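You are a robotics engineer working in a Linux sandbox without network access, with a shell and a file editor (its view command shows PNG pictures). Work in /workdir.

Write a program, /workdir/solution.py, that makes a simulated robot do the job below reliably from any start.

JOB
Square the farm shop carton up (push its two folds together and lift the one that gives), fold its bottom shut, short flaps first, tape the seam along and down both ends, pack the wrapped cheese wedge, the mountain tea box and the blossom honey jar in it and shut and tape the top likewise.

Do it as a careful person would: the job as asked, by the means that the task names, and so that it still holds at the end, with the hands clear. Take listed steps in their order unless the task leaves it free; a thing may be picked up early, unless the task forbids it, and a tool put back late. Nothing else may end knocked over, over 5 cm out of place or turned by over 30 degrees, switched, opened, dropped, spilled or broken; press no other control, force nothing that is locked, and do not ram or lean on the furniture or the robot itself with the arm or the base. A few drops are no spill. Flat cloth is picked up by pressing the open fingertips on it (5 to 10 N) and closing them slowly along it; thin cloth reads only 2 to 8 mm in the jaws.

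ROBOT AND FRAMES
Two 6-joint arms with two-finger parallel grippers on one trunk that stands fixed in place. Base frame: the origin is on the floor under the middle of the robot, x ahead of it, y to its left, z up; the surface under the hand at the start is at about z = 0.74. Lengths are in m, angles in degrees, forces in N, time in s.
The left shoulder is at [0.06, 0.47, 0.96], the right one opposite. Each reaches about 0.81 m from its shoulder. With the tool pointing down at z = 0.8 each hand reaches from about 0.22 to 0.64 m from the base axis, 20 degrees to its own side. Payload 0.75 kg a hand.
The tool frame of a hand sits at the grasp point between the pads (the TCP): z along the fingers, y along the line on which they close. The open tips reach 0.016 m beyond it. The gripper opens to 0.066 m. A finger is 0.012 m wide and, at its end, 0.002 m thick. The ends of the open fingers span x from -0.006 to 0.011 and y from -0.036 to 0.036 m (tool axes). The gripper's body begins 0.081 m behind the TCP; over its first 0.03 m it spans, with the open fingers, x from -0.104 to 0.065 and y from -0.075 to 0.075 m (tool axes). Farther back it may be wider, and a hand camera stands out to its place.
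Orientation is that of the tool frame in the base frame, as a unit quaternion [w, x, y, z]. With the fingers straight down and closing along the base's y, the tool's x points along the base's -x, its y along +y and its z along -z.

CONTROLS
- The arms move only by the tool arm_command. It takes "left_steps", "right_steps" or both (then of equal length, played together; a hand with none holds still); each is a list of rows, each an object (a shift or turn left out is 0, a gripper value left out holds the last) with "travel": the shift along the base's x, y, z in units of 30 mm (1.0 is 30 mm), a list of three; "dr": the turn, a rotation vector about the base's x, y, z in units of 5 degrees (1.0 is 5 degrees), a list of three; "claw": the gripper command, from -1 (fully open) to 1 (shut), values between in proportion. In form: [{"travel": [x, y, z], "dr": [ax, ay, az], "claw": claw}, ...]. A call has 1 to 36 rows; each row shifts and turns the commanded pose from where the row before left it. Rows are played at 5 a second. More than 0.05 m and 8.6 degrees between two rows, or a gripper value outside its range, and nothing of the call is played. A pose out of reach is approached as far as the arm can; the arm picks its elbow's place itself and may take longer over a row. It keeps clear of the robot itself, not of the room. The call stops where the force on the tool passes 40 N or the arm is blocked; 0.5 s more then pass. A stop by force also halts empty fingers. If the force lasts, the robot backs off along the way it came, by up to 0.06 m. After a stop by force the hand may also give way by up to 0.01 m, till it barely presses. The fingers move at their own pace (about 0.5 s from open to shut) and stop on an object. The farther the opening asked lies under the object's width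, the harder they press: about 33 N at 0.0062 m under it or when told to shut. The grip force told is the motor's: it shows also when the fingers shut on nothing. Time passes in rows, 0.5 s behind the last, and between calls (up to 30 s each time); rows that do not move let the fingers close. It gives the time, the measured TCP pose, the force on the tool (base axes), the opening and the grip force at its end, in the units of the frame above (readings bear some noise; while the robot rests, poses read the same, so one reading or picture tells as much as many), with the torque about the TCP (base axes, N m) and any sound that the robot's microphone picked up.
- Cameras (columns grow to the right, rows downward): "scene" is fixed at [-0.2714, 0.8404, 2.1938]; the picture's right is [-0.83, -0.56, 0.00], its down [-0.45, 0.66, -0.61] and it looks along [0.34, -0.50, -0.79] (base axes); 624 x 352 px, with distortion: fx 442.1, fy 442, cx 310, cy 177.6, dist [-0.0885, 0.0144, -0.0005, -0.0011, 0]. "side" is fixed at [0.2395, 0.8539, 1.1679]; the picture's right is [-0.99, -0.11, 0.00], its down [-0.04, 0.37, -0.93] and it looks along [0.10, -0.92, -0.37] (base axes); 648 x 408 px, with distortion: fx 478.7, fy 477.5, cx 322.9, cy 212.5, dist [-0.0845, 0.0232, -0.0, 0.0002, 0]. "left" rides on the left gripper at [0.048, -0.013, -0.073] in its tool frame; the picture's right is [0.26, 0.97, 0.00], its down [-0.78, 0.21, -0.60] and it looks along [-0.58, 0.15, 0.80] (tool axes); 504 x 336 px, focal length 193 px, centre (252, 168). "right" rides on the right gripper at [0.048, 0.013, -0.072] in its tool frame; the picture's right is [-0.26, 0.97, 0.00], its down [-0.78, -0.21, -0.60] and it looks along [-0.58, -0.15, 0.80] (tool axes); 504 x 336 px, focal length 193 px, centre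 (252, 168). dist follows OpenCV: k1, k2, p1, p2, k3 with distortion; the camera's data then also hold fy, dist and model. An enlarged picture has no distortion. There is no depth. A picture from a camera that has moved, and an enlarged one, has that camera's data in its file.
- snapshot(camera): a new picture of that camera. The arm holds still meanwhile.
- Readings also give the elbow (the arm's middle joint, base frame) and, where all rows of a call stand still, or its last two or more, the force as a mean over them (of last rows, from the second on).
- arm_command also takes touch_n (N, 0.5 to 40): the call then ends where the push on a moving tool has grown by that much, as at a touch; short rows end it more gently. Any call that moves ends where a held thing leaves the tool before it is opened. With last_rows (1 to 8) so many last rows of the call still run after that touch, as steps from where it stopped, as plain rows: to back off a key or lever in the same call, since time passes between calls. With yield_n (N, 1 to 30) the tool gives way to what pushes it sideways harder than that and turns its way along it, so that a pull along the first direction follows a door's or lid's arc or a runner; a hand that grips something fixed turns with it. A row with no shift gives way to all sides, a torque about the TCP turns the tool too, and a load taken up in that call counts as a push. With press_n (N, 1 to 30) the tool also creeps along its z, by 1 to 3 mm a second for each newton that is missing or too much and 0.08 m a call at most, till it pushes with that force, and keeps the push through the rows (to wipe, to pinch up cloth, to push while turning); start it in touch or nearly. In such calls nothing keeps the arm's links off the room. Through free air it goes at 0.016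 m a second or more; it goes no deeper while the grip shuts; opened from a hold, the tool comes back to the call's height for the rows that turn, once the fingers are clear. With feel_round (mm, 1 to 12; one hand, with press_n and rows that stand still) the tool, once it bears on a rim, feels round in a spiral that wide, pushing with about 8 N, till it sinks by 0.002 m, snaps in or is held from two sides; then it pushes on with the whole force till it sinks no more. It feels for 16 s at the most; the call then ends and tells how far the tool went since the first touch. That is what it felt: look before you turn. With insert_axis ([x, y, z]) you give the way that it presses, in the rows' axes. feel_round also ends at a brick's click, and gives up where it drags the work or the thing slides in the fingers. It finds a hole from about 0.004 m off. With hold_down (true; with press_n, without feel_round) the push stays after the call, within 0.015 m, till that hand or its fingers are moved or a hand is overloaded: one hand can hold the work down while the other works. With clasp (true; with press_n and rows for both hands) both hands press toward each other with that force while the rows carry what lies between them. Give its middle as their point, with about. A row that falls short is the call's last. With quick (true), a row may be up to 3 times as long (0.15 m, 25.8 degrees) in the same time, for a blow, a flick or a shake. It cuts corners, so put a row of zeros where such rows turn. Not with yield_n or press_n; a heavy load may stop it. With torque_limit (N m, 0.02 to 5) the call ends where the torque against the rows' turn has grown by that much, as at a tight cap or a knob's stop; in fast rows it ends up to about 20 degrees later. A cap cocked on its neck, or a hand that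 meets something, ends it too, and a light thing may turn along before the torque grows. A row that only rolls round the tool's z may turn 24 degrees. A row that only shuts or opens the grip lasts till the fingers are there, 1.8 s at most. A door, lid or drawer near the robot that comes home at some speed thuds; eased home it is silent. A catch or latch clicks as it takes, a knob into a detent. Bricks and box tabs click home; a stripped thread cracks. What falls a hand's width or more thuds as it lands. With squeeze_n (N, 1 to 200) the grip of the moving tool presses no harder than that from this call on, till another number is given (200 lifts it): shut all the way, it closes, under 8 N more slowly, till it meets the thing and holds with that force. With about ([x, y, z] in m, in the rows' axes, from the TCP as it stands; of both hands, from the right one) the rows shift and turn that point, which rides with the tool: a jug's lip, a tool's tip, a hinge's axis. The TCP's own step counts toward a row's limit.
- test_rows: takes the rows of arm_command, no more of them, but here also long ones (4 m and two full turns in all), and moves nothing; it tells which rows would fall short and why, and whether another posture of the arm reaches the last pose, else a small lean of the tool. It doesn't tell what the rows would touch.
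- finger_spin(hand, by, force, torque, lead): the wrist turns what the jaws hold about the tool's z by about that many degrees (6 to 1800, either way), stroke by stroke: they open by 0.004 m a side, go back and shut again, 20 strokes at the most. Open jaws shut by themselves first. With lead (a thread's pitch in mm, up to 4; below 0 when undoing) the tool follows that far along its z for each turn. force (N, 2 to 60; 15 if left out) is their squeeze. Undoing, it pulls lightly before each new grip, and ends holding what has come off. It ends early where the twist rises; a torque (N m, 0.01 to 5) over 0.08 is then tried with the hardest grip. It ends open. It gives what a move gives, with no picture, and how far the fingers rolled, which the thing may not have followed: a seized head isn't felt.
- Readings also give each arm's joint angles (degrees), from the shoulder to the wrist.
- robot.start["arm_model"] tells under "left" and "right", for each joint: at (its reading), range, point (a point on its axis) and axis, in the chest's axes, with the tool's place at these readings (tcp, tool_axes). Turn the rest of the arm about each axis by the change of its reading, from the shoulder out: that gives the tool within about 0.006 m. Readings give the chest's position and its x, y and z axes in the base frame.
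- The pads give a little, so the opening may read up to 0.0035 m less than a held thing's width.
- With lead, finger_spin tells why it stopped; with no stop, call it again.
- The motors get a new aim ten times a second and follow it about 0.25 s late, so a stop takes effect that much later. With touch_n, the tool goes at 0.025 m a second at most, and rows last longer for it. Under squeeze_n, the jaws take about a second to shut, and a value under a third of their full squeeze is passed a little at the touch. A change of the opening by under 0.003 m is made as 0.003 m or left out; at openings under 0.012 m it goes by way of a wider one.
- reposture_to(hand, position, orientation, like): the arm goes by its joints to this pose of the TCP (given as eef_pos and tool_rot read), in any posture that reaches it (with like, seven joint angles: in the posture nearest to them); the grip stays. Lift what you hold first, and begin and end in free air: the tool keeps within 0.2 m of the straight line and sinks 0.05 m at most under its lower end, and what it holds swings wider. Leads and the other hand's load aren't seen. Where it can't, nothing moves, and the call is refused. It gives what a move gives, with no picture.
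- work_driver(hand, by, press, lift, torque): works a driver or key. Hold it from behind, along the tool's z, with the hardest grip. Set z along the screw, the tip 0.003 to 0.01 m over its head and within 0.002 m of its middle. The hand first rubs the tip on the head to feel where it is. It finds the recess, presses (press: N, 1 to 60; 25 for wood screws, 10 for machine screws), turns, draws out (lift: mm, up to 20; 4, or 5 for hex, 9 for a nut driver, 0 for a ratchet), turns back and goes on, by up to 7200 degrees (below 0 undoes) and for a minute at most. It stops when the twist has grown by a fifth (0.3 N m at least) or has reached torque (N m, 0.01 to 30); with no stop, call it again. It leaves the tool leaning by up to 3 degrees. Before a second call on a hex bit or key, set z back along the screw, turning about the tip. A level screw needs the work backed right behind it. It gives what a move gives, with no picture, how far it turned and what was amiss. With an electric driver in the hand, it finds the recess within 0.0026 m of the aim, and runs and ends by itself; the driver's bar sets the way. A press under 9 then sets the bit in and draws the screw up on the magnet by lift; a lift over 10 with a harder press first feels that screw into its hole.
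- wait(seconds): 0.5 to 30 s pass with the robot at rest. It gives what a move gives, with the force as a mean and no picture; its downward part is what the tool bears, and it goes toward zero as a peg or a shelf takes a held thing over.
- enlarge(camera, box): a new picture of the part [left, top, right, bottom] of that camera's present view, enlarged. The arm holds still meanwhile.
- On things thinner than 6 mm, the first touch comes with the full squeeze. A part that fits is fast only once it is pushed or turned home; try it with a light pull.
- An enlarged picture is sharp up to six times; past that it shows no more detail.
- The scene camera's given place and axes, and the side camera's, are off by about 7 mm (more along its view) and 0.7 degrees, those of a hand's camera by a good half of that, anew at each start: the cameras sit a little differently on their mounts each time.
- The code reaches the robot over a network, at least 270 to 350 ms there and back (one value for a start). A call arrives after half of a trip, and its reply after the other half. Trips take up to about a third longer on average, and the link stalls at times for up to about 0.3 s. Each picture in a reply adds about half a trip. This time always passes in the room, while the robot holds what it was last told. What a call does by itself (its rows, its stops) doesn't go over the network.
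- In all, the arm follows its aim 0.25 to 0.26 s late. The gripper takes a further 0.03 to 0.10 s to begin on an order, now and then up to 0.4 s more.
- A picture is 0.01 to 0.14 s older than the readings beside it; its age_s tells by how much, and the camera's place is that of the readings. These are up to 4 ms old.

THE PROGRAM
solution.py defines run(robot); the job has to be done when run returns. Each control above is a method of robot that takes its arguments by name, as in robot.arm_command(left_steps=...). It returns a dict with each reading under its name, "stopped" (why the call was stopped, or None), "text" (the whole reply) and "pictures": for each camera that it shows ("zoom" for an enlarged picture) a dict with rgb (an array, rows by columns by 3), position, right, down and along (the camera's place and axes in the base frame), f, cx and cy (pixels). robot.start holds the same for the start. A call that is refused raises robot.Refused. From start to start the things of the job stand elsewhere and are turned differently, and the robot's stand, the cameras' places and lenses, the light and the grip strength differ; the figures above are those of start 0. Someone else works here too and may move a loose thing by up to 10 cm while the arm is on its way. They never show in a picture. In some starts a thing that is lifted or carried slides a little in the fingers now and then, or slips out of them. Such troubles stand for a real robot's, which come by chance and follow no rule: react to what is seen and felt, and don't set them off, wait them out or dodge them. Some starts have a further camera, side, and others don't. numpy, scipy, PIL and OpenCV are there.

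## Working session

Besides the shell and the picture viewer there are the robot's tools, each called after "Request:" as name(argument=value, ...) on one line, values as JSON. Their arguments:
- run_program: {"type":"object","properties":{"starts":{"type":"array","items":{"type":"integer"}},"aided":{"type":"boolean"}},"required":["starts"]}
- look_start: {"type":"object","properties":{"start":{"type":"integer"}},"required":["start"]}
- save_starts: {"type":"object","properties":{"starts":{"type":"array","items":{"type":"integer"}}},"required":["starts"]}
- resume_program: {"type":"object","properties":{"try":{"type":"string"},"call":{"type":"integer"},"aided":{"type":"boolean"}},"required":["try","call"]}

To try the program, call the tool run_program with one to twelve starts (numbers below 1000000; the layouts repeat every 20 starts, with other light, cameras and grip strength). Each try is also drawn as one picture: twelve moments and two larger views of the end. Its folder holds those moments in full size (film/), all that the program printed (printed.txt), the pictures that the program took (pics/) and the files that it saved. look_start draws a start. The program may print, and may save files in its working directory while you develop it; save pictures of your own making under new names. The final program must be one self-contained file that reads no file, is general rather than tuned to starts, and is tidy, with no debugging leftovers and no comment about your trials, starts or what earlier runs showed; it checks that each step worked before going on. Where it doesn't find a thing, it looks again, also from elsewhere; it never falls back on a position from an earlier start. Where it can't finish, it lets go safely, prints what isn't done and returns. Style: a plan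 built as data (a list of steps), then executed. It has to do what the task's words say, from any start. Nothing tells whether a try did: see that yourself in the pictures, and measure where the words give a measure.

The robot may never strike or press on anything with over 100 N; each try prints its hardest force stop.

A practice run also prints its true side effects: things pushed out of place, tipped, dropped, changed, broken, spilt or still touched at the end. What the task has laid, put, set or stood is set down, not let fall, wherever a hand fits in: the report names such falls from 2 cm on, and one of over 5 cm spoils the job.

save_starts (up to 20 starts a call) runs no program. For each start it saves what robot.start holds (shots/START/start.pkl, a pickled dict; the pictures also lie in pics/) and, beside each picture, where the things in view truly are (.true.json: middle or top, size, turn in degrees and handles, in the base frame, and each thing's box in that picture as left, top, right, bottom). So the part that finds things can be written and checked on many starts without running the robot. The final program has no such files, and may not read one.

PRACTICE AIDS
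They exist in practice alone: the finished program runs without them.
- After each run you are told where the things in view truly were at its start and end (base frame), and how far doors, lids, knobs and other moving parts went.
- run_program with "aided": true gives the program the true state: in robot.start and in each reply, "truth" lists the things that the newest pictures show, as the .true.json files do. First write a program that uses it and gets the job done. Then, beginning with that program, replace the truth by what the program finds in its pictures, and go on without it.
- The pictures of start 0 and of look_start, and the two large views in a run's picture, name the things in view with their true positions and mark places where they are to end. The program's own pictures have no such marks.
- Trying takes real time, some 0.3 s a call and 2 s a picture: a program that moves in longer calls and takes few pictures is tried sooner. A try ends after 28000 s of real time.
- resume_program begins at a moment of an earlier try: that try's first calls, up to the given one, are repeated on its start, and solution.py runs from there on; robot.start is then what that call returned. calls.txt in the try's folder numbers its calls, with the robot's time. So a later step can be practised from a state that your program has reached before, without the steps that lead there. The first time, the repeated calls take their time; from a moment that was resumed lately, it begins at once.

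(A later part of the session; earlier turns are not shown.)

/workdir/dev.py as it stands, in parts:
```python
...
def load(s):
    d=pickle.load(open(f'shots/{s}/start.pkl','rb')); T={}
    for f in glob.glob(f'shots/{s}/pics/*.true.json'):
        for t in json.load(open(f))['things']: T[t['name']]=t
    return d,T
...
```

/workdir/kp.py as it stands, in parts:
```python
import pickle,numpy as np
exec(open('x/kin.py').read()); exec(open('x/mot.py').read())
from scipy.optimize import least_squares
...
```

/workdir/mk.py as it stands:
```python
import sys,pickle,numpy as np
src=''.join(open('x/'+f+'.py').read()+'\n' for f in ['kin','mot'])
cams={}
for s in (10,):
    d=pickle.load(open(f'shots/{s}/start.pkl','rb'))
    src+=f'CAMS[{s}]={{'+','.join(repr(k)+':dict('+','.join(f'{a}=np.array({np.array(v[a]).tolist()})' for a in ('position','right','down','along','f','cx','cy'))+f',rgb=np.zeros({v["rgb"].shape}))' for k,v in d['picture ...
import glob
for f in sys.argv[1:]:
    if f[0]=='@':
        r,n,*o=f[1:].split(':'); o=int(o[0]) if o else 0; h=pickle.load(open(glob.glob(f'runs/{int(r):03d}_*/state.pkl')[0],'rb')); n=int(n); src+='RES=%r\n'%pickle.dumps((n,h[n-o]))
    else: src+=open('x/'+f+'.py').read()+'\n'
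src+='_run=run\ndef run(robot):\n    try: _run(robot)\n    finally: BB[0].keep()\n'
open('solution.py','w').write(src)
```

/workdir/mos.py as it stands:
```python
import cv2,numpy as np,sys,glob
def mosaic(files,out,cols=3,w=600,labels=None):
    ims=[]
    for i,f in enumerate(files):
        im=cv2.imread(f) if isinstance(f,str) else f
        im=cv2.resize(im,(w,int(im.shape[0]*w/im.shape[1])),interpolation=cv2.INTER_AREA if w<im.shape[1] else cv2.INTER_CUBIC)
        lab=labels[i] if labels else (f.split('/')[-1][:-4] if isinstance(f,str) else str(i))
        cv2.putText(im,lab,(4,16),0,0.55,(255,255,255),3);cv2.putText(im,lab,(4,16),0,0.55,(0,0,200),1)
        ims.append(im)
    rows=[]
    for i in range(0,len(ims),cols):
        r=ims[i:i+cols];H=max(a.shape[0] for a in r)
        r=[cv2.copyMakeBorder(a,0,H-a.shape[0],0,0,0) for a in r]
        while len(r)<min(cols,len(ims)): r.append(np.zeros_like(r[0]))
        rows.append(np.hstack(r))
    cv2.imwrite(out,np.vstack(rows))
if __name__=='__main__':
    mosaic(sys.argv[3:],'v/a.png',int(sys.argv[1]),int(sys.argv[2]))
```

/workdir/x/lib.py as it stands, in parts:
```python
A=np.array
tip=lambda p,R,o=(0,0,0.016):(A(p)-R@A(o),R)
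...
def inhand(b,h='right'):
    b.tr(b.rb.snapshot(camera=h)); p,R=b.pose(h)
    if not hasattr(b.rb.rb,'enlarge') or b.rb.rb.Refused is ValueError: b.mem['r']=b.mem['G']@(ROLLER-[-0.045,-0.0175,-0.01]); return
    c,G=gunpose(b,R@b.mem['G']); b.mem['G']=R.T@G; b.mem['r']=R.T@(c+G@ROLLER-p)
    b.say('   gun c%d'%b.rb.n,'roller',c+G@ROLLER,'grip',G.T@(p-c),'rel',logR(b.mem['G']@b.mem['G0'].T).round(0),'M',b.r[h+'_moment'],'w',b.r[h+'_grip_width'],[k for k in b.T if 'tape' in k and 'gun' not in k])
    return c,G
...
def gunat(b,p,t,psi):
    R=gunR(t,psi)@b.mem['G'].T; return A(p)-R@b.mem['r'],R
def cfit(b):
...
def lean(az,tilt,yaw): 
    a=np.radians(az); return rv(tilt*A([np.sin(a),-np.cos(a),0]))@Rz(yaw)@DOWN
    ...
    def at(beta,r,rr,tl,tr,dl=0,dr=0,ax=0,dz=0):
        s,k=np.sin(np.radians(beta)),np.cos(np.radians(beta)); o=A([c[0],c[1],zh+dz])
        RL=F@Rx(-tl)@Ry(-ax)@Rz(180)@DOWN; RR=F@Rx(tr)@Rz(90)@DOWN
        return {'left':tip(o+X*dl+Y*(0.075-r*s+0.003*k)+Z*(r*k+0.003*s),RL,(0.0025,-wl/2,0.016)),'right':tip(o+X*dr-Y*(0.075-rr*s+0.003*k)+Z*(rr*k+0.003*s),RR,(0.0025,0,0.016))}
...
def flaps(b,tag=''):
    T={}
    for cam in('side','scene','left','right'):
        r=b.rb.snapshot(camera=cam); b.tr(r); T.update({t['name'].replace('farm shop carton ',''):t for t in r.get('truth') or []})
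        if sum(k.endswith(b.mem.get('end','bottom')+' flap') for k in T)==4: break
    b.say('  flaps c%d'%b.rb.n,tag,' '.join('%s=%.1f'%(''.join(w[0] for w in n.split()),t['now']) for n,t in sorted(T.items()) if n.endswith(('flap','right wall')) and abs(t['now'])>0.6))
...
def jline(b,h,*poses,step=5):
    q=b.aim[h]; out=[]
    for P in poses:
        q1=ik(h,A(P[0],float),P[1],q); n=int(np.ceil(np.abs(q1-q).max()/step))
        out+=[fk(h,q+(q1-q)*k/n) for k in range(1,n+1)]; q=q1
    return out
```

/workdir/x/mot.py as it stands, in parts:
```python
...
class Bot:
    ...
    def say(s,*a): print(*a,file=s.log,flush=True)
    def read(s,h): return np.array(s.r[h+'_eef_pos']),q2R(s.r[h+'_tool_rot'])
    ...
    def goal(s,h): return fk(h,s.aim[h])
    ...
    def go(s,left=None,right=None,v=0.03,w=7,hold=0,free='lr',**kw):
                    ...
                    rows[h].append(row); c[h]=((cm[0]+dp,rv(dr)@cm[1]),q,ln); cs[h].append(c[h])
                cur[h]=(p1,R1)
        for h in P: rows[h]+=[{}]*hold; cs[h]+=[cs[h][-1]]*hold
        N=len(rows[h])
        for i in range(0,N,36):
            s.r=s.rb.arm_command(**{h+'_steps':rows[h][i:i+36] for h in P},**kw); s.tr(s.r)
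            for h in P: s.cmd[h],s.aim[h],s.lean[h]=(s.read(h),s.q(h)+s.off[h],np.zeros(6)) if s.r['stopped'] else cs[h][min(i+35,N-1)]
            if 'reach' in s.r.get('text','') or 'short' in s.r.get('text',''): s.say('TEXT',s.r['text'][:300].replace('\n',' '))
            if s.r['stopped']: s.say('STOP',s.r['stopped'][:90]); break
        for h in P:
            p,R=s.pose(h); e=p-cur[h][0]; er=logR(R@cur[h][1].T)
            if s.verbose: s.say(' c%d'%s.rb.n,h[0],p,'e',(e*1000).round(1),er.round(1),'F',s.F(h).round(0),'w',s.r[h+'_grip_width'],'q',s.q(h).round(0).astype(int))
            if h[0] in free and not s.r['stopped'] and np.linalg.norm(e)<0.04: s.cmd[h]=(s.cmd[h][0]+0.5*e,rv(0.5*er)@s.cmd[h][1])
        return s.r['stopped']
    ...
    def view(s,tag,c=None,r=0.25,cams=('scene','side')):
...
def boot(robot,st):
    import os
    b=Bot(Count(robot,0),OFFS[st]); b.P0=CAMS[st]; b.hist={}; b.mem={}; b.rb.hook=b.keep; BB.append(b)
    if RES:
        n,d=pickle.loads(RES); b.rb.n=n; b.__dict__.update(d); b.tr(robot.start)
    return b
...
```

Request:
resume_program(try="031_start10", call=187, aided=true)

```text
start 10: the program ran to its end; ended at 432 s after 20 calls; force stops 0; side effects: parcel back bottom is still touched; parcel front bottom is still touched; parcel gun is still touched; picture: runs/037_start10/film.png
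truly, at the start (base frame, m): farm shop carton middle [0.375, -0.125, 0.742], turned -90.0 degrees; wrapped cheese wedge middle [0.377, 0.276, 0.76], turned -153.0 degrees; farm shop carton inside top [0.33, -0.125, 0.818], turned -90.0 degrees; mountain tea box middle [0.527, 0.107, 0.76], turned -171.0 degrees; blossom honey jar middle [0.384, 0.109, 0.771], turned -175.0 degrees; farm shop carton left bottom flap middle [0.29, -0.09, 0.748], turned to 0.0 degrees (shut 90.0, open 0.0); farm shop carton left wall middle [0.375, -0.09, 0.748], turned to 2.0 degrees (shut 90.0, open 0.0); farm shop carton front bottom flap middle [0.286, -0.125, 0.742], turned to 0.0 degrees (shut 90.0, open 0.0); farm shop carton left top flap middle [0.46, -0.09, 0.748], turned to 0.0 degrees (shut 90.0, open 0.0); farm shop carton front top flap middle [0.464, -0.125, 0.742], turned to 0.0 degrees (shut 90.0, open 0.0); farm shop carton back bottom flap middle [0.286, -0.275, 0.751], turned to 0.0 degrees (shut 90.0, open 0.0); farm shop carton back wall middle [0.375, -0.275, 0.751], turned to 178.0 degrees (shut 90.0, open 0.0); farm shop carton right bottom flap middle [0.29, -0.31, 0.744], turned to -0.0 degrees (shut 90.0, open 0.0); farm shop carton right wall middle [0.375, -0.31, 0.744], turned to 2.0 degrees (shut 90.0, open 0.0); farm shop carton back top flap middle [0.464, -0.275, 0.751], turned to 0.0 degrees (shut 90.0, open 0.0); farm shop carton right top flap middle [0.46, -0.31, 0.744], turned to -0.0 degrees (shut 90.0, open 0.0)
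truly, at the end (base frame, m): farm shop carton middle [0.371, -0.121, 0.866], turned -1.0 degrees; wrapped cheese wedge middle [0.441, 0.368, 0.76], turned 180.0 degrees; farm shop carton inside top [0.372, -0.044, 0.911], turned -1.0 degrees; mountain tea box middle [0.58, 0.296, 0.76], turned -171.0 degrees; blossom honey jar middle [0.3, 0.38, 0.771], turned -145.0 degrees; farm shop carton left bottom flap middle [0.296, -0.041, 0.913], turned to 90.8 degrees (shut 90.0, open 0.0); farm shop carton left wall middle [0.258, -0.042, 0.866], turned to 92.0 degrees (shut 90.0, open 0.0); farm shop carton back bottom flap middle [0.368, -0.005, 0.917], turned to 90.3 degrees (shut 90.0, open 0.0); red tape gun middle [0.51, -0.044, 1.032], turned 1.0 degrees; farm shop carton front bottom flap middle [0.372, -0.083, 0.917], turned to 90.1 degrees (shut 90.0, open 0.0); farm shop carton back wall middle [0.369, 0.033, 0.866], turned to 88.0 degrees (shut 90.0, open 0.0); farm shop carton right bottom flap middle [0.443, -0.047, 0.911], turned to 92.9 degrees (shut 90.0, open 0.0); farm shop carton left top flap middle [0.258, -0.042, 0.781], turned to 0.0 degrees (shut 90.0, open 0.0); farm shop carton back top flap middle [0.369, 0.033, 0.778], turned to -0.3 degrees (shut 90.0, open 0.0); farm shop carton front top flap middle [0.371, -0.118, 0.778], turned to 3.6 degrees (shut 90.0, open 0.0); farm shop carton right wall middle [0.482, -0.046, 0.866], turned to 92.0 degrees (shut 90.0, open 0.0)
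truly, parts that move: farm shop carton left bottom flap turns from 90 (shut) to 0 (open) degrees: 0 at the start, 0 to 90.8 on the way, 90.8 at the end; farm shop carton left wall turns from 90 (shut) to 0 (open) degrees: 2 at the start, 2 to 92.1 on the way, 92 at the end; farm shop carton front bottom flap turns from 90 (shut) to 0 (open) degrees: 0 at the start, 0 to 90.1 on the way, 90.1 at the end; farm shop carton left top flap turns from 90 (shut) to 0 (open) degrees: 0 at the start, 0 to 0 on the way, 0 at the end; farm shop carton front top flap turns from 90 (shut) to 0 (open) degrees: 0 at the start, 0 to 4.4 on the way, 3.6 at the end; farm shop carton back bottom flap turns from 90 (shut) to 0 (open) degrees: 0 at the start, 0 to 90.3 on the way, 90.3 at the end; farm shop carton back wall turns from 90 (shut) to 0 (open) degrees: 178 at the start, 87.9 to 178 on the way, 88 at the end; farm shop carton right bottom flap turns from 90 (shut) to 0 (open) degrees: -0 at the start, -0 to 92.9 on the way, 92.9 at the end
```

```bash
cd /workdir; cut -c1-200 runs/037_start10/log.txt; python3 mos.py 5 380 runs/037_start10/v0*.png
```

```text
 c188 l [ 0.297 -0.037  0.933] e [ 6.1 -0.9 12.4] [-1.1 -1.6 -0.2] F [ 1. -3. 14.] w 0.0396 q [-75  36  65  30  71  97]
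 c189 r [ 0.498 -0.028  1.088] e [ 1.1 -2.2  6.6] [ 0.  -0.5 -0.2] F [-14. -11. -10.] w 0.0217 q [ 38  33  46  25  69 -64]
   gun c190 roller [ 0.505 -0.05   0.892] grip [-0.051 -0.015 -0.021] rel [  2. -47.   0.] M [0.3, -0.02, -0.08] w 0.0217 []
 c191 r [ 0.493 -0.028  1.083] e [ 2.1 -1.9  2. ] [-0.1 -0.  -0.2] F [ 7.  7. -2.] w 0.0217 q [ 38  33  47  27  69 -65]
   gun c192 roller [ 0.497 -0.049  0.886] grip [-0.052 -0.016 -0.021] rel [  2. -47.   0.] M [0.13, -0.06, -0.18] w 0.0217 []
 c193 r [ 0.491 -0.026  1.077] e [ 0.2 -0.3 -5.4] [-0.5  0.5  0.3] F [16. 12.  2.] w 0.0217 q [ 38  33  49  27  68 -65]
  f 3 [15.23, 10.86, 0.96] [-0.71, 4.34, 10.87]
   gun c194 roller [ 0.496 -0.051  0.88 ] grip [-0.051 -0.015 -0.021] rel [ -0. -47.  -1.] M [-0.06, 0.22, 0.14] w 0.0217 []
# f3 c195 [0.371, -0.121, 0.866] -1.0 90 bbf=90 fbf=90 ftf=4 lbf=91 rbf=93 rw=92
 c196 r [ 0.492 -0.027  1.071] e [  0.4  -1.2 -10.4] [-1.1  0.3  1.4] F [20. 12. -1.] w 0.0217 q [ 38  33  50  26  67 -65]
  f 6 [20.03, 13.61, 0.65] [-0.6, 4.0, 11.19]
   gun c197 roller [ 0.494 -0.051  0.876] grip [-0.051 -0.015 -0.021] rel [  2. -46.   0.] M [0.0, -0.05, 0.21] w 0.0217 []
# f6 c198 [0.371, -0.121, 0.866] -1.0 90 bbf=90 fbf=90 ftf=4 lbf=91 rbf=93 rw=92
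 c199 r [ 0.488 -0.026  1.077] e [-3.7 -0.3 -4.5] [-0.5  0.6  1.2] F [-2. -4. -6.] w 0.0217 q [ 38  32  50  28  68 -67]
  f 9 [-2.73, -3.52, -7.0] [-0.62, 3.41, 11.32]
   gun c200 roller [ 0.495 -0.051  0.88 ] grip [-0.051 -0.014 -0.022] rel [ -0. -46.  -2.] M [-0.01, -0.59, -0.13] w 0.0217 []
# f9 c201 [0.371, -0.121, 0.866] -1.0 90 bbf=90 fbf=90 ftf=4 lbf=91 rbf=93 rw=92
 c202 r [ 0.489 -0.026  1.075] e [-3.5 -0.5 -6.9] [-0.9  0.7  1.8] F [13.  6.  0.] w 0.0217 q [ 38  33  50  27  68 -64]
  f 12 [12.11, 5.89, 0.06] [-0.69, 3.14, 11.47]
   gun c203 roller [ 0.493 -0.047  0.878] grip [-0.051 -0.015 -0.021] rel [  3. -47.  -1.] M [-0.1, -0.19, 0.27] w 0.0217 []
# f12 c204 [0.371, -0.121, 0.866] -1.0 90 bbf=90 fbf=90 ftf=4 lbf=91 rbf=93 rw=92
 c205 r [ 0.482 -0.024  1.079] e [-8.8  1.3 -2.6] [-0.3  1.3  2.1] F [-11. -10.  -9.] w 0.0226 q [ 38  34  45  29  73 -65]
  f 15 [-10.59, -9.77, -9.77] [-0.44, 2.73, 11.37]
   gun c206 roller [ 0.495 -0.048  0.882] grip [-0.052 -0.013 -0.021] rel [  2. -46.  -6.] M [0.11, -0.82, -0.16] w 0.0226 []
# f15 c207 [0.371, -0.121, 0.866] -1.0 90 bbf=90 fbf=90 ftf=4 lbf=91 rbf=93 rw=92
```

View /workdir/v/a.png

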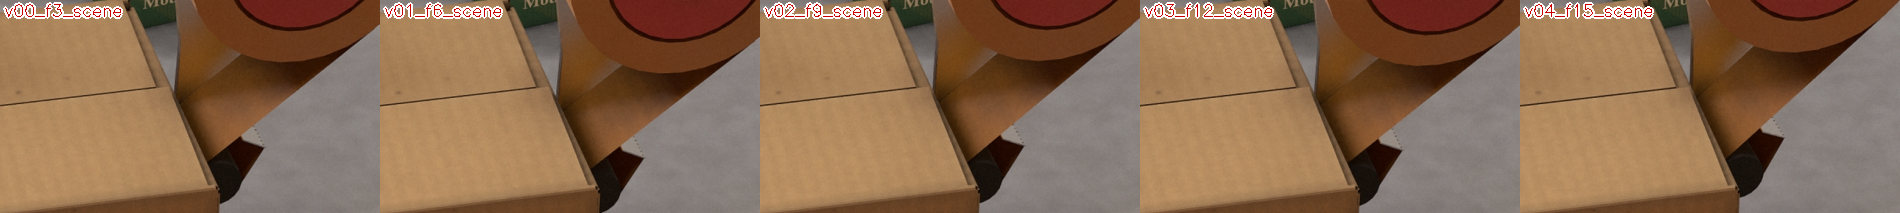

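```bash
cd /workdir
cat > x/e26.py <<'E'
def run(robot):
    b=boot(robot,10); T=[-1,0,0]; b.load['right']=(0.2,A([0.04,0,0.05])); y=-0.044; xw=0.4835; xn=0.2555; zt=0.9185; b.at['right']=b.mem['r']
    V=lambda tag,x,cams=('scene',): (inhand(b),cfit(b),b.view(tag,[x,y,0.90],0.12,cams=cams))
    W=lambda x,z,psi,F=(0,0,0):(*gunat(b,[x,y,z],T,psi),None,F)
    p,R=b.goal('left'); b.go(left=[(p+[0,0,0.04],R),(p+[0,0.15,0.07],R),([0.42,0.14,1.0],lean(-70,30,-135))],v=0.015,free='')
    b.go(right=[W(0.38,zt+0.012,66,(0,0,-7)),W(0.29,zt+0.012,40,(0,0,-7))],v=0.006,w=3,hold=1,free=''); V('near',0.33)
    R=lean(-70,35,-160); b.go(left=[tip([0.45,-0.03,zt+0.05],R),(*tip([0.45,-0.03,zt+0.01],R),0.03)],hold=2); b.go(left=(*tip([0.45,-0.03,zt],R),None,(0,0,-14)),v=0.003,hold=2,free='')
    b.go(right=[W(xn+0.005,zt+0.012,25,(0,0,-6)),W(xn-0.008,zt+0.008,15,(4,0,-4)),W(xn-0.012,zt-0.004,10,(6,0,0))],v=0.004,w=3,hold=1,free=''); V('edge',xn,('scene','side'))
    b.go(right=[W(xn-0.012,zt-0.045,10,(6,0,0))],v=0.004,w=3,hold=1,free=''); V('wall',xn,('scene','side'))
    for psi in (30,45,55):
        b.go(right=[W(xn-0.012,zt-0.045,psi,(2,0,0))],v=0.004,w=3,hold=1,free=''); b.say(b.r['text'].split('chest axes')[-1][60:],b.r.get('sound')); V('cut%d'%psi,xn,('side',))
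    b.go(right=[W(xn-0.04,zt-0.03,50),W(xn-0.04,zt+0.05,50)],v=0.006,w=3,hold=1,free=''); V('away',xn,('scene','side'))
E
python3 mk.py lib e26 @33:219; python3 dry.py
```

```text
 c220 l [0.424 0.138 1.005] [-35  10  93 -23  52 109]
 c221 r [ 0.164 -0.025  1.077] [ 91  -7 114 -64  39  18]
 c228 l [ 0.445 -0.023  0.943] [-47  36  66 -20  46 121]
 c229 l [ 0.441 -0.016  0.904] [-47  38  68 -20  45 122]
 c231 r [ 0.07  -0.036  0.983] [ 115   13  125 -103   72   55]
 c239 r [ 0.07  -0.036  0.942] [ 115   20  126 -106   73   63]
 c247 r [ 0.101 -0.032  1.011] [106   1 124 -93  52  52]
 c254 r [ 0.138 -0.032  1.045] [ 94  -8 120 -71  36  32]
 c261 r [ 0.167 -0.032  1.063] [ 85 -10 116 -45  29   8]
 c268 r [ 0.121 -0.035  1.149] [ 96 -13 103 -45  49   5]
```

Request:
resume_program(try="033_start10", call=219, aided=true)

```text
start 10: the program ran to its end; ended at 501 s after 35 calls; force stops 0; side effects: parcel back bottom is still touched; parcel gun is still touched; picture: runs/038_start10/film.png
truly, at the start (base frame, m): farm shop carton middle [0.375, -0.125, 0.742], turned -90.0 degrees; wrapped cheese wedge middle [0.377, 0.276, 0.76], turned -153.0 degrees; farm shop carton inside top [0.33, -0.125, 0.818], turned -90.0 degrees; mountain tea box middle [0.527, 0.107, 0.76], turned -171.0 degrees; blossom honey jar middle [0.384, 0.109, 0.771], turned -175.0 degrees; farm shop carton left bottom flap middle [0.29, -0.09, 0.748], turned to 0.0 degrees (shut 90.0, open 0.0); farm shop carton left wall middle [0.375, -0.09, 0.748], turned to 2.0 degrees (shut 90.0, open 0.0); farm shop carton front bottom flap middle [0.286, -0.125, 0.742], turned to 0.0 degrees (shut 90.0, open 0.0); farm shop carton left top flap middle [0.46, -0.09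, 0.748], turned to 0.0 degrees (shut 90.0, open 0.0); farm shop carton front top flap middle [0.464, -0.125, 0.742], turned to 0.0 degrees (shut 90.0, open 0.0); farm shop carton back bottom flap middle [0.286, -0.275, 0.751], turned to 0.0 degrees (shut 90.0, open 0.0); farm shop carton back wall middle [0.375, -0.275, 0.751], turned to 178.0 degrees (shut 90.0, open 0.0); farm shop carton right bottom flap middle [0.29, -0.31, 0.744], turned to -0.0 degrees (shut 90.0, open 0.0); farm shop carton right wall middle [0.375, -0.31, 0.744], turned to 2.0 degrees (shut 90.0, open 0.0); farm shop carton back top flap middle [0.464, -0.275, 0.751], turned to 0.0 degrees (shut 90.0, open 0.0); farm shop carton right top flap middle [0.46, -0.31, 0.744], turned to -0.0 degrees (shut 90.0, open 0.0)
truly, at the end (base frame, m): farm shop carton middle [0.37, -0.123, 0.866], turned -2.0 degrees; wrapped cheese wedge middle [0.441, 0.368, 0.76], turned 180.0 degrees; farm shop carton inside top [0.372, -0.046, 0.911], turned -2.0 degrees; mountain tea box middle [0.58, 0.296, 0.76], turned -171.0 degrees; blossom honey jar middle [0.3, 0.38, 0.771], turned -145.0 degrees; farm shop carton right bottom flap middle [0.443, -0.05, 0.911], turned to 92.9 degrees (shut 90.0, open 0.0); farm shop carton back bottom flap middle [0.368, -0.007, 0.917], turned to 90.4 degrees (shut 90.0, open 0.0); red tape gun middle [0.164, -0.044, 1.12], turned 0.0 degrees; farm shop carton front bottom flap middle [0.371, -0.085, 0.917], turned to 90.3 degrees (shut 90.0, open 0.0); farm shop carton back wall middle [0.369, 0.031, 0.866], turned to 88.0 degrees (shut 90.0, open 0.0); farm shop carton left bottom flap middle [0.296, -0.042, 0.913], turned to 91.0 degrees (shut 90.0, open 0.0); farm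 shop carton right top flap middle [0.481, -0.049, 0.781], turned to -0.0 degrees (shut 90.0, open 0.0); farm shop carton back top flap middle [0.369, 0.032, 0.778], turned to -1.1 degrees (shut 90.0, open 0.0); farm shop carton front top flap middle [0.37, -0.12, 0.778], turned to 3.9 degrees (shut 90.0, open 0.0); farm shop carton left wall middle [0.257, -0.043, 0.866], turned to 92.0 degrees (shut 90.0, open 0.0); farm shop carton left top flap middle [0.257, -0.043, 0.782], turned to 0.0 degrees (shut 90.0, open 0.0)
truly, parts that move: farm shop carton left bottom flap turns from 90 (shut) to 0 (open) degrees: 0 at the start, 0 to 91 on the way, 91 at the end; farm shop carton left wall turns from 90 (shut) to 0 (open) degrees: 2 at the start, 2 to 92.1 on the way, 92 at the end; farm shop carton front bottom flap turns from 90 (shut) to 0 (open) degrees: 0 at the start, 0 to 90.4 on the way, 90.3 at the end; farm shop carton left top flap turns from 90 (shut) to 0 (open) degrees: 0 at the start, 0 to 0 on the way, 0 at the end; farm shop carton front top flap turns from 90 (shut) to 0 (open) degrees: 0 at the start, 0 to 4.8 on the way, 3.9 at the end; farm shop carton back bottom flap turns from 90 (shut) to 0 (open) degrees: 0 at the start, 0 to 90.4 on the way, 90.4 at the end; farm shop carton back wall turns from 90 (shut) to 0 (open) degrees: 178 at the start, 87.9 to 178 on the way, 88 at the end; farm shop carton right bottom flap turns from 90 (shut) to 0 (open) degrees: -0 at the start, -0 to 92.9 on the way, 92.9 at the end
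```

```bash
cd /workdir; cut -c1-200 runs/038_start10/log.txt | grep -v '^#'; python3 mos.py 4 480 runs/038_start10/v0*.png
```

```text
 c220 l [0.42  0.142 0.997] e [ 0.2  2.4 -2.7] [ 0.4 -0.1 -0. ] F [-6.  5. -1.] w 0.04 q [-35  10  94 -22  52 109]
 c221 r [ 0.165 -0.027  1.086] e [-0.1 -4.3  3.2] [-0.4 -0.  -0.1] F [1. 1. 1.] w 0.0217 q [ 91  -8 113 -63  39  15]
   gun c222 roller [ 0.284 -0.047  0.929] grip [-0.052 -0.018 -0.019] rel [  1. -46.  -1.] M [0.17, 0.17, 0.26] w 0.0217 []
  CARTON c223 [ 0.369 -0.043  0.866] X [-1.    0.03 -0.  ] Z [ 0. -0. -1.] th 92.1 bbf=90 btf=1 fbf=90 ftf=2 lbf=91 rbf=93
 c225 l [ 0.446 -0.023  0.941] e [-1.2 -1.4 -0.4] [ 0.1 -0.1 -0. ] F [ 2. -3.  7.] w 0.0298 q [-48  36  66 -19  46 120]
 c226 l [ 0.445 -0.025  0.94 ] e [-1.5 -3.3  8.3] [-1.1 -0.6 -0.2] F [ 8. -8. 26.] w 0.0273 q [-48  36  67 -20  44 122]
 c228 r [ 0.064 -0.03   0.99 ] e [ 5.6 -5.   8.3] [ 0.  -0.5 -0.4] F [-1.  1.  0.] w 0.0217 q [ 116   14  123 -103   73   52]
   gun c229 roller [ 0.25  -0.05   0.922] grip [-0.053 -0.021 -0.018] rel [  1. -46.   1.] M [-0.16, 0.55, 0.08] w 0.0217 []
  CARTON c230 [ 0.369 -0.047  0.866] X [-1.    0.03 -0.  ] Z [ 0. -0. -1.] th 92.1 bbf=90 btf=-2 fbf=90 ftf=4 lbf=91 rbf=93
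 c233 r [ 0.058 -0.03   0.948] e [ 1.6 -4.  10.1] [ 0.  -0.4  0.2] F [-2.  1.  1.] w 0.0217 q [ 116   21  124 -106   75   60]
   gun c234 roller [ 0.244 -0.046  0.882] grip [-0.053 -0.021 -0.017] rel [  0. -46.   1.] M [-0.19, 0.74, 0.04] w 0.0217 []
  CARTON c235 [ 0.369 -0.046  0.866] X [-1.    0.03 -0.  ] Z [ 0. -0. -1.] th 92.1 bbf=90 btf=-1 fbf=90 ftf=4 lbf=91 rbf=93
 c238 r [ 0.093 -0.029  1.006] e [ 2.4 -2.2  7.5] [ 0.4 -0.3 -0.2] F [ -1.   1. -12.] w 0.0217 q [108   3 123 -95  56  50]
 None
   gun c239 roller [ 0.244 -0.047  0.879] grip [-0.052 -0.02  -0.018] rel [ -1. -46.   2.] M [0.2, 0.16, -0.2] w 0.0217 []
  CARTON c240 [ 0.369 -0.046  0.866] X [-1.    0.03 -0.  ] Z [ 0. -0. -1.] th 92.1 bbf=90 btf=-1 fbf=90 ftf=4 lbf=91 rbf=93
 c242 r [ 0.13  -0.028  1.041] e [ 1.  -1.9  7.4] [ 0.2  0.  -0.4] F [ -2.   1. -10.] w 0.0217 q [ 98  -5 119 -77  41  35]
 None
   gun c243 roller [ 0.243 -0.046  0.88 ] grip [-0.052 -0.018 -0.019] rel [  0. -46.   2.] M [0.04, 0.16, -0.26] w 0.0217 []
  CARTON c244 [ 0.369 -0.046  0.866] X [-1.    0.03 -0.  ] Z [ 0. -0. -1.] th 92.1 bbf=90 btf=-1 fbf=90 ftf=4 lbf=91 rbf=93
 c246 r [ 0.158 -0.025  1.058] e [-2.3  0.5  6.6] [ 0.3  0.3 -0. ] F [-3.  2. -8.] w 0.0217 q [ 89  -7 115 -53  33  13]

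heard: snap None
   gun c247 roller [ 0.239 -0.044  0.878] grip [-0.052 -0.018 -0.019] rel [ -0. -47.   3.] M [-0.14, 0.26, -0.26] w 0.0217 []
  CARTON c248 [ 0.369 -0.046  0.866] X [-1.    0.03 -0.  ] Z [ 0. -0. -1.] th 92.1 bbf=90 btf=-1 fbf=90 ftf=4 lbf=91 rbf=93
 c250 r [ 0.116 -0.024  1.147] e [-0.9  0.3  7.6] [ 0.  0. -0.] F [  1.   2. -10.] w 0.0217 q [ 99  -9 101 -52  52   6]
   gun c251 roller [ 0.216 -0.044  0.977] grip [-0.052 -0.019 -0.02 ] rel [ -0. -47.   2.] M [0.25, 0.21, 0.19] w 0.0217 []
  CARTON c252 [ 0.369 -0.046  0.866] X [-1.    0.03 -0.  ] Z [ 0. -0. -1.] th 92.0 bbf=90 btf=-1 fbf=90 ftf=4 lbf=91 rbf=93
```

View /workdir/v/a.png

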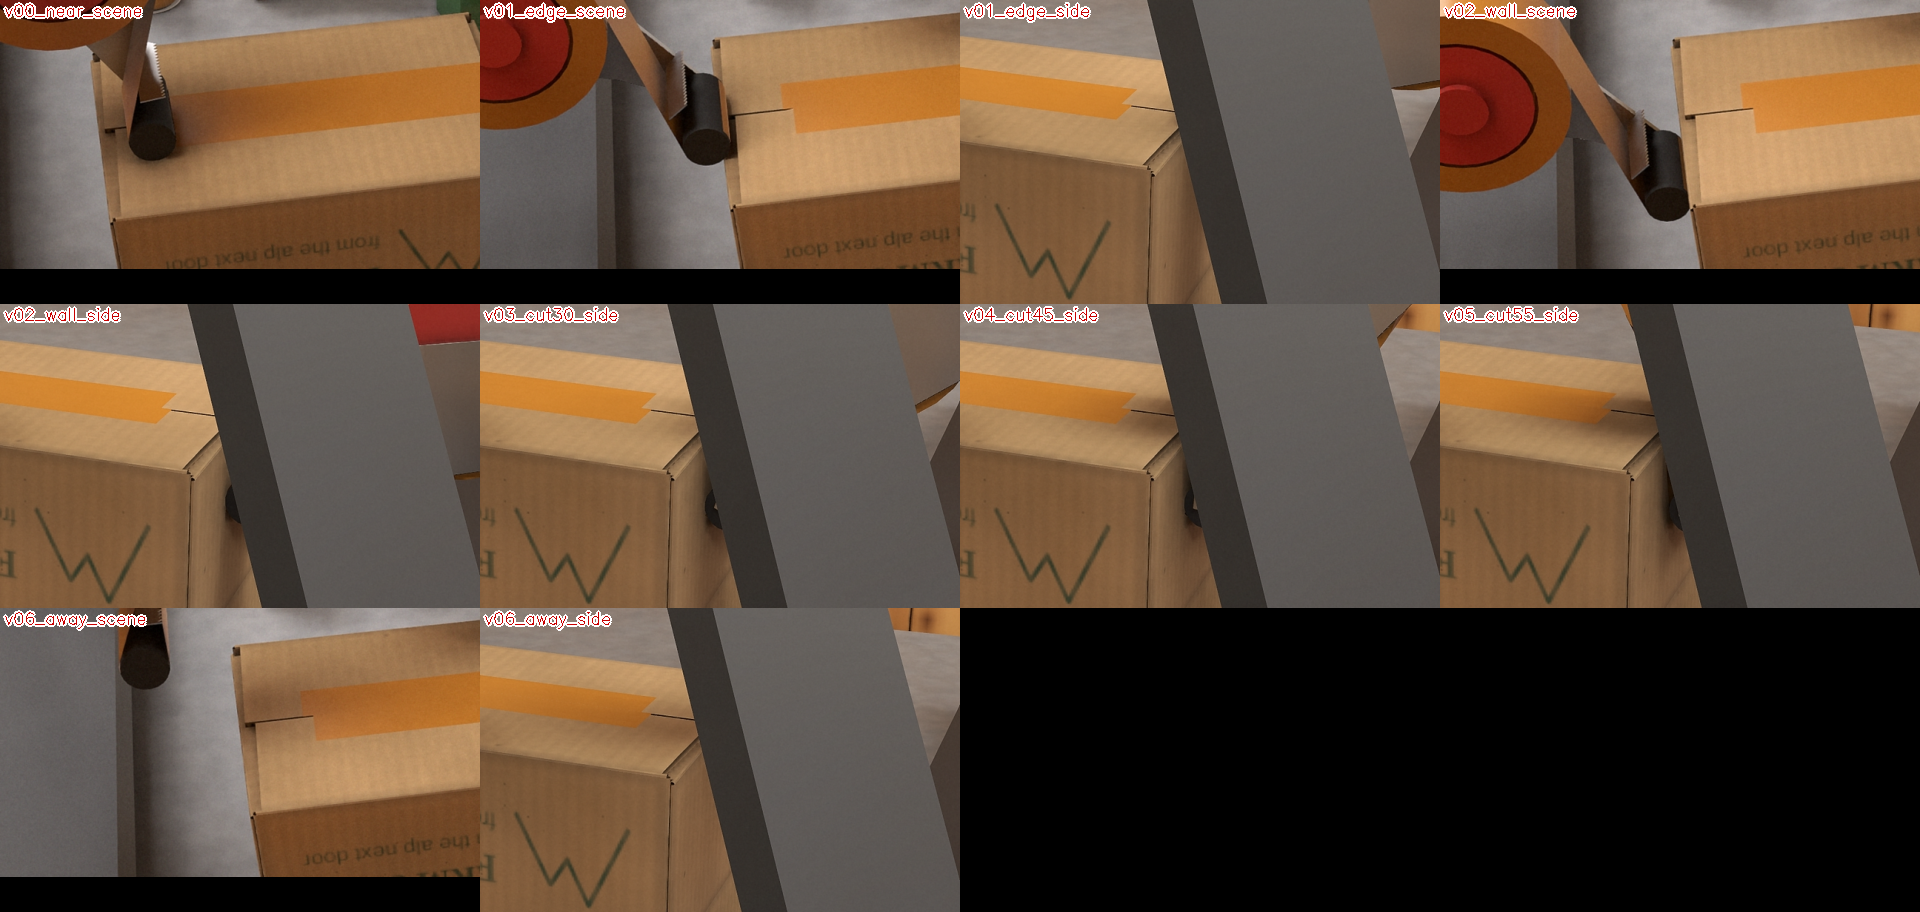

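```bash
cd /workdir
cat > x/e27.py <<'E'
def run(robot):
    b=boot(robot,10); T=[-1,0,0]; y=-0.044; xw=0.4835; xn=0.2555; zt=0.9185; b.at['right']=b.mem['r']
    V=lambda tag,x,cams=('scene',): (b.say('   mean',b.r.get('right_mean force'),b.r['text'].split('chest axes')[-1][60:].strip()),inhand(b),b.view(tag,[x,y,0.90],0.12,cams=cams))
    W=lambda x,z,psi,F=(0,0,0):(*gunat(b,[x,y,z],T,psi),None,F)
    b.go(right=[W(0.285,zt+0.012,40,(0,0,-14))],v=0.004,w=3,hold=4,free=''); V('a',xn)
    b.go(right=[W(xn+0.01,zt+0.012,35,(0,0,-14))],v=0.004,w=3,hold=4,free=''); V('b',xn)
    b.go(right=[W(xn-0.006,zt+0.010,28,(8,0,-10)),W(xn-0.012,zt-0.004,15,(15,0,-2))],v=0.003,w=3,hold=4,free=''); V('edge',xn)
    b.go(right=[W(xn-0.012,zt-0.05,10,(15,0,0))],v=0.004,w=3,hold=4,free=''); V('wall',xn)
    b.go(right=[W(xn-0.012,zt-0.05,55,(3,0,0))],v=0.004,w=3,hold=1,free=''); V('cut',xn)
    b.go(right=[W(xn-0.04,zt-0.03,50),W(xn-0.04,zt+0.05,50)],v=0.01,w=3,hold=1,free='')
    b.go(right=jline(b,'right',gunat(b,[0.33,-0.3,0.98],T,60)),free='')
    p,R=b.goal('left'); b.go(left=[(p+[0,0,0.06],R),([0.3,0.05,1.03],lean(-70,20,-80)),([0.19,-0.02,0.98],lean(-40,20,0),0.066)],hold=2); b.view('end',None,cams=('left',))
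E
python3 mk.py lib e27 @38:226; python3 dry.py | tail -4
```

```text
 c241 r [ 0.168 -0.032  1.058] [ 86  -9 117 -51  29  12]
 c244 r [ 0.121 -0.035  1.149] [ 97 -12 104 -48  49   6]
 c245 r [ 0.264 -0.29   1.163] [ 18 -41 119  34  69 -92]
 c246 l [ 0.19  -0.023  0.985] [-80  20  80  12  65 -85]
```

Request:
resume_program(try="038_start10", call=226, aided=true)

```text
start 10: the program ran to its end; ended at 511 s after 21 calls; force stops 0; side effects: parcel gun is still touched; picture: runs/039_start10/film.png
truly, at the start (base frame, m): farm shop carton middle [0.375, -0.125, 0.742], turned -90.0 degrees; wrapped cheese wedge middle [0.377, 0.276, 0.76], turned -153.0 degrees; farm shop carton inside top [0.33, -0.125, 0.818], turned -90.0 degrees; mountain tea box middle [0.527, 0.107, 0.76], turned -171.0 degrees; blossom honey jar middle [0.384, 0.109, 0.771], turned -175.0 degrees; farm shop carton left bottom flap middle [0.29, -0.09, 0.748], turned to 0.0 degrees (shut 90.0, open 0.0); farm shop carton left wall middle [0.375, -0.09, 0.748], turned to 2.0 degrees (shut 90.0, open 0.0); farm shop carton front bottom flap middle [0.286, -0.125, 0.742], turned to 0.0 degrees (shut 90.0, open 0.0); farm shop carton left top flap middle [0.46, -0.09, 0.748], turned to 0.0 degrees (shut 90.0, open 0.0); farm shop carton front top flap middle [0.464, -0.125, 0.742], turned to 0.0 degrees (shut 90.0, open 0.0); farm shop carton back bottom flap middle [0.286, -0.275, 0.751], turned to 0.0 degrees (shut 90.0, open 0.0); farm shop carton back wall middle [0.375, -0.275, 0.751], turned to 178.0 degrees (shut 90.0, open 0.0); farm shop carton right bottom flap middle [0.29, -0.31, 0.744], turned to -0.0 degrees (shut 90.0, open 0.0); farm shop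 carton right wall middle [0.375, -0.31, 0.744], turned to 2.0 degrees (shut 90.0, open 0.0); farm shop carton back top flap middle [0.464, -0.275, 0.751], turned to 0.0 degrees (shut 90.0, open 0.0); farm shop carton right top flap middle [0.46, -0.31, 0.744], turned to -0.0 degrees (shut 90.0, open 0.0)
truly, at the end (base frame, m): farm shop carton middle [0.369, -0.116, 0.866], turned -1.0 degrees; wrapped cheese wedge middle [0.441, 0.368, 0.76], turned 180.0 degrees; farm shop carton inside top [0.371, -0.039, 0.911], turned -1.0 degrees; mountain tea box middle [0.58, 0.296, 0.76], turned -171.0 degrees; blossom honey jar middle [0.3, 0.38, 0.771], turned -145.0 degrees; red tape gun middle [0.278, -0.316, 1.12], turned -34.0 degrees; farm shop carton left bottom flap middle [0.294, -0.036, 0.911], turned to 92.6 degrees (shut 90.0, open 0.0); farm shop carton left wall middle [0.256, -0.036, 0.866], turned to 92.1 degrees (shut 90.0, open 0.0); farm shop carton back bottom flap middle [0.366, 0.0, 0.917], turned to 90.4 degrees (shut 90.0, open 0.0); farm shop carton front bottom flap middle [0.37, -0.078, 0.917], turned to 90.3 degrees (shut 90.0, open 0.0); farm shop carton left top flap middle [0.256, -0.036, 0.782], turned to 0.0 degrees (shut 90.0, open 0.0); farm shop carton back wall middle [0.367, 0.038, 0.866], turned to 87.9 degrees (shut 90.0, open 0.0); farm shop carton right bottom flap middle [0.442, -0.042, 0.911], turned to 92.9 degrees (shut 90.0, open 0.0); farm shop carton back top flap middle [0.367, 0.037, 0.778], turned to 1.5 degrees (shut 90.0, open 0.0); farm shop carton front top flap middle [0.369, -0.115, 0.778], turned to 0.4 degrees (shut 90.0, open 0.0); farm shop carton right top flap middle [0.48, -0.041, 0.782], turned to -0.0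 degrees (shut 90.0, open 0.0)
truly, parts that move: farm shop carton left bottom flap turns from 90 (shut) to 0 (open) degrees: 0 at the start, 0 to 92.6 on the way, 92.6 at the end; farm shop carton left wall turns from 90 (shut) to 0 (open) degrees: 2 at the start, 2 to 92.1 on the way, 92.1 at the end; farm shop carton front bottom flap turns from 90 (shut) to 0 (open) degrees: 0 at the start, 0 to 90.4 on the way, 90.3 at the end; farm shop carton left top flap turns from 90 (shut) to 0 (open) degrees: 0 at the start, 0 to 0 on the way, 0 at the end; farm shop carton front top flap turns from 90 (shut) to 0 (open) degrees: 0 at the start, 0 to 4.8 on the way, 0.4 at the end; farm shop carton back bottom flap turns from 90 (shut) to 0 (open) degrees: 0 at the start, 0 to 90.4 on the way, 90.4 at the end; farm shop carton back wall turns from 90 (shut) to 0 (open) degrees: 178 at the start, 87.9 to 178 on the way, 87.9 at the end; farm shop carton right bottom flap turns from 90 (shut) to 0 (open) degrees: -0 at the start, -0 to 92.9 on the way, 92.9 at the end
```

```bash
cd /workdir; cut -c1-200 runs/039_start10/log.txt | grep -v '^#'; python3 mos.py 3 600 runs/039_start10/v0*.png
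```

```text
 c227 r [ 0.157 -0.028  1.078] e [-1.  -3.1 -2.9] [-1.5 -0.6  0.7] F [-0. -1.  2.] w 0.0217 q [ 93  -8 115 -68  41  17]
   mean [0.36, 0.06, 2.94] heard: rip
   gun c228 roller [ 0.286 -0.05   0.93 ] grip [-0.052 -0.018 -0.02 ] rel [  1. -47.  -1.] M [0.19, -0.23, 0.24] w 0.0217 []
 c230 r [ 0.126 -0.027  1.064] e [ 0.1 -3.2 -5.6] [-2.5 -0.8  0.8] F [ 1. -0.  3.] w 0.0217 q [100  -5 117 -77  48  27]
   mean [1.52, -0.05, 2.96] heard: rip
   gun c231 roller [ 0.269 -0.051  0.929] grip [-0.052 -0.018 -0.019] rel [  0. -47.  -1.] M [0.08, -0.25, 0.29] w 0.0217 []
 c234 r [ 0.08  -0.032  1.005] e [15.4 -7.3  7.8] [-0.9 -1.8 -1.6] F [ 0. -0.  1.] w 0.0217 q [ 113   10  123 -100   70   50]
   mean [0.57, 0.29, 0.63] 
   gun c235 roller [ 0.262 -0.056  0.93 ] grip [-0.053 -0.021 -0.018] rel [  1. -47.  -1.] M [-0.09, 0.42, 0.1] w 0.0217 []
 c237 r [ 0.065 -0.031  0.948] e [ 8.4 -4.8 15.1] [-3.6 -6.7  0.5] F [-0. -2.  6.] w 0.0231 q [ 116   21  124 -107   76   55]
   mean [0.07, -1.82, 5.71] 
   gun c238 roller [ 0.261 -0.059  0.929] grip [-0.053 -0.02  -0.018] rel [  0. -44.  -8.] M [-0.24, -0.82, 0.14] w 0.0231 []
 c241 r [ 0.166 -0.028  1.072] e [ 8.  -1.4 24.8] [-0.2 -7.2  3.4] F [-0. -0.  2.] w 0.0274 q [ 85 -10 116 -49  28   8]
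   mean None 
   gun c242 roller [ 0.295 -0.085  0.933] grip [-0.052 -0.016 -0.02 ] rel [ -7. -31. -20.] M [-0.54, -1.29, -0.24] w 0.0274 []
 c244 r [ 0.116 -0.024  1.147] e [-3.   0.8  6.9] [ 0.2 -0.  -0.1] F [ 0.  2. -9.] w 0.0196 q [ 94 -15 113 -60  30  37]
 c245 r [ 0.264 -0.283  1.176] e [-0.3 -2.3 10.2] [ 0.6 -0.5 -0.5] F [ 5.  2. -0.] w 0.0196 q [   7  -41  124 -124  -69   92]
 c246 l [ 0.189 -0.017  0.979] e [-0.9  2.9 -1.5] [ 0.8  0.2 -0.3] F [-2.  9. -2.] w 0.066 q [-80  20  81  12  65 -84]
```

View /workdir/v/a.png

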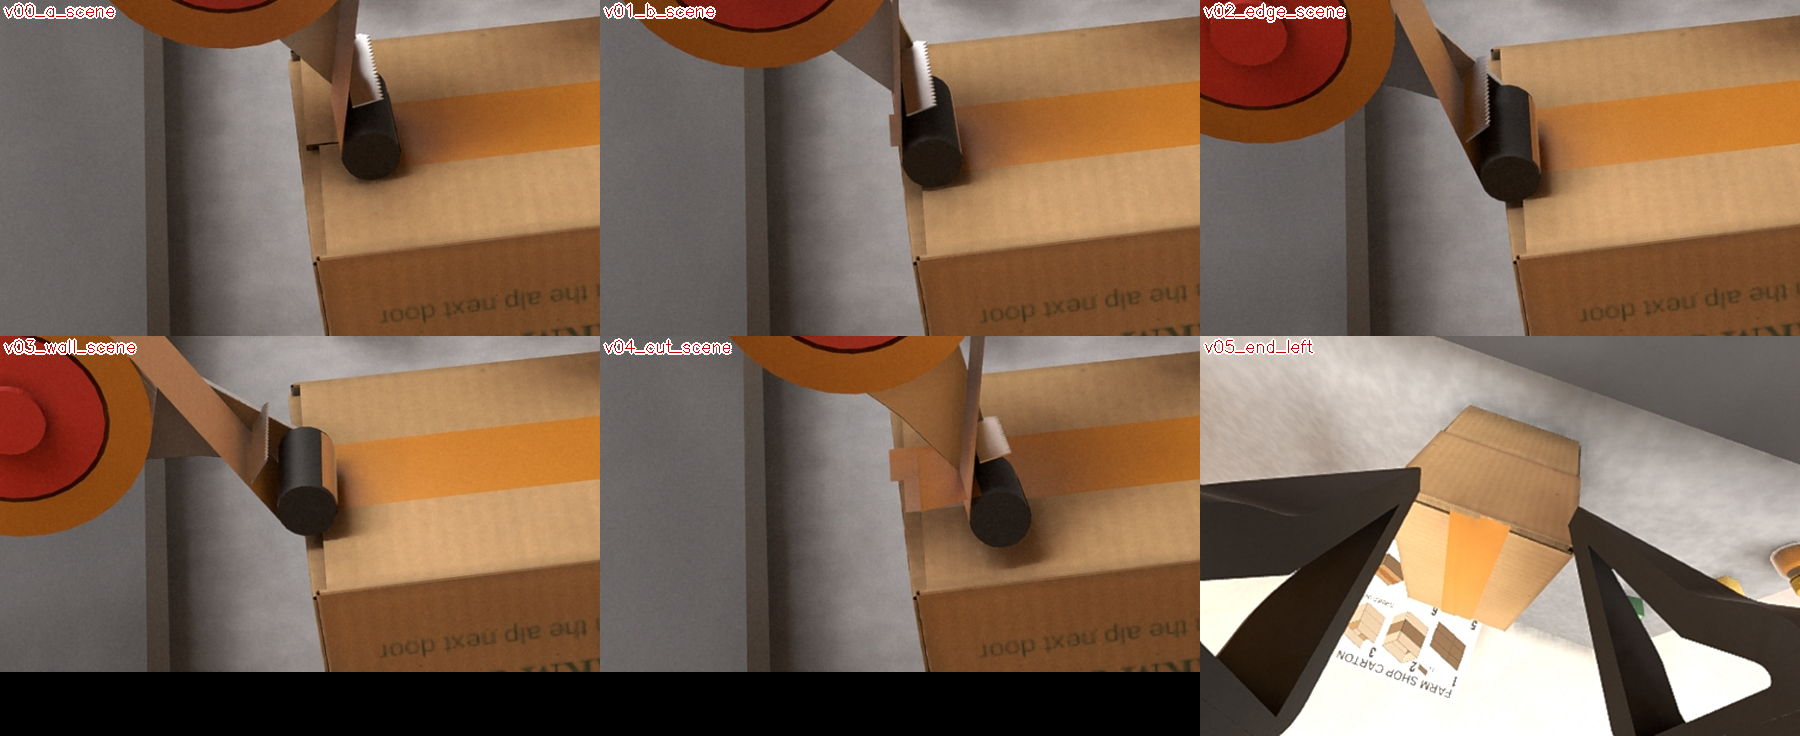

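```bash
cd /workdir
python3 - <<'E'
s=open('x/mot.py').read()
s=s.replace("            if s.r['stopped']: s.say('STOP'","            if 'heard' in s.r.get('text',''): s.say('   HEARD',s.r['text'].split('heard')[-1][:60].strip())\n            if s.r['stopped']: s.say('STOP'")
open('x/mot.py','w').write(s)
E
cat > x/e28.py <<'E'
def run(robot):
    b=boot(robot,10); T=[-1,0,0]; y=-0.042; xw=0.4835; xn=0.2555; zt=0.9185; b.at['right']=b.mem['r']
    V=lambda tag,x,cams=('scene',): (b.say('   mean',b.r.get('right_mean force')),inhand(b))
    W=lambda x,z,psi,F=(0,0,0):(*gunat(b,[x,y,z],T,psi),None,F)
    b.go(right=[W(xn-0.005,zt+0.012,33,(0,0,-6)),W(xn-0.022,zt+0.005,28),W(xn-0.02,zt-0.018,15)],v=0.004,w=3,hold=4,free=''); V('edge',xn)
    for f in (0,4,8,12,16): b.go(right=[W(xn-0.012,zt-0.018,15,(f,0,0))],v=0.004,w=3,hold=4,free=''); V('wall',xn)
    for z in (0.03,0.04,0.05,0.06): b.go(right=[W(xn-0.012,zt-z,15,(16,0,0))],v=0.004,w=3,hold=4,free=''); V('wall',xn)
    for psi in (35,45,50,55): b.go(right=[W(xn-0.012,zt-0.06,psi,(3,0,0))],v=0.004,w=3,hold=1,free='')
    b.go(right=[W(xn-0.04,zt-0.03,50),W(xn-0.04,zt+0.05,50)],v=0.01,w=3,hold=1,free='')
    b.go(right=jline(b,'right',gunat(b,[0.33,-0.3,0.98],T,60)),free='')
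    p,R=b.goal('left'); b.go(left=[(p+[0,0,0.06],R),([0.3,0.05,1.03],lean(-70,20,-80)),([0.19,-0.02,0.96],lean(-40,20,0),0.066)],hold=2); b.view('end',None,cams=('left',))
E
python3 mk.py lib e28 @39:231
```

```text
(no output)
```

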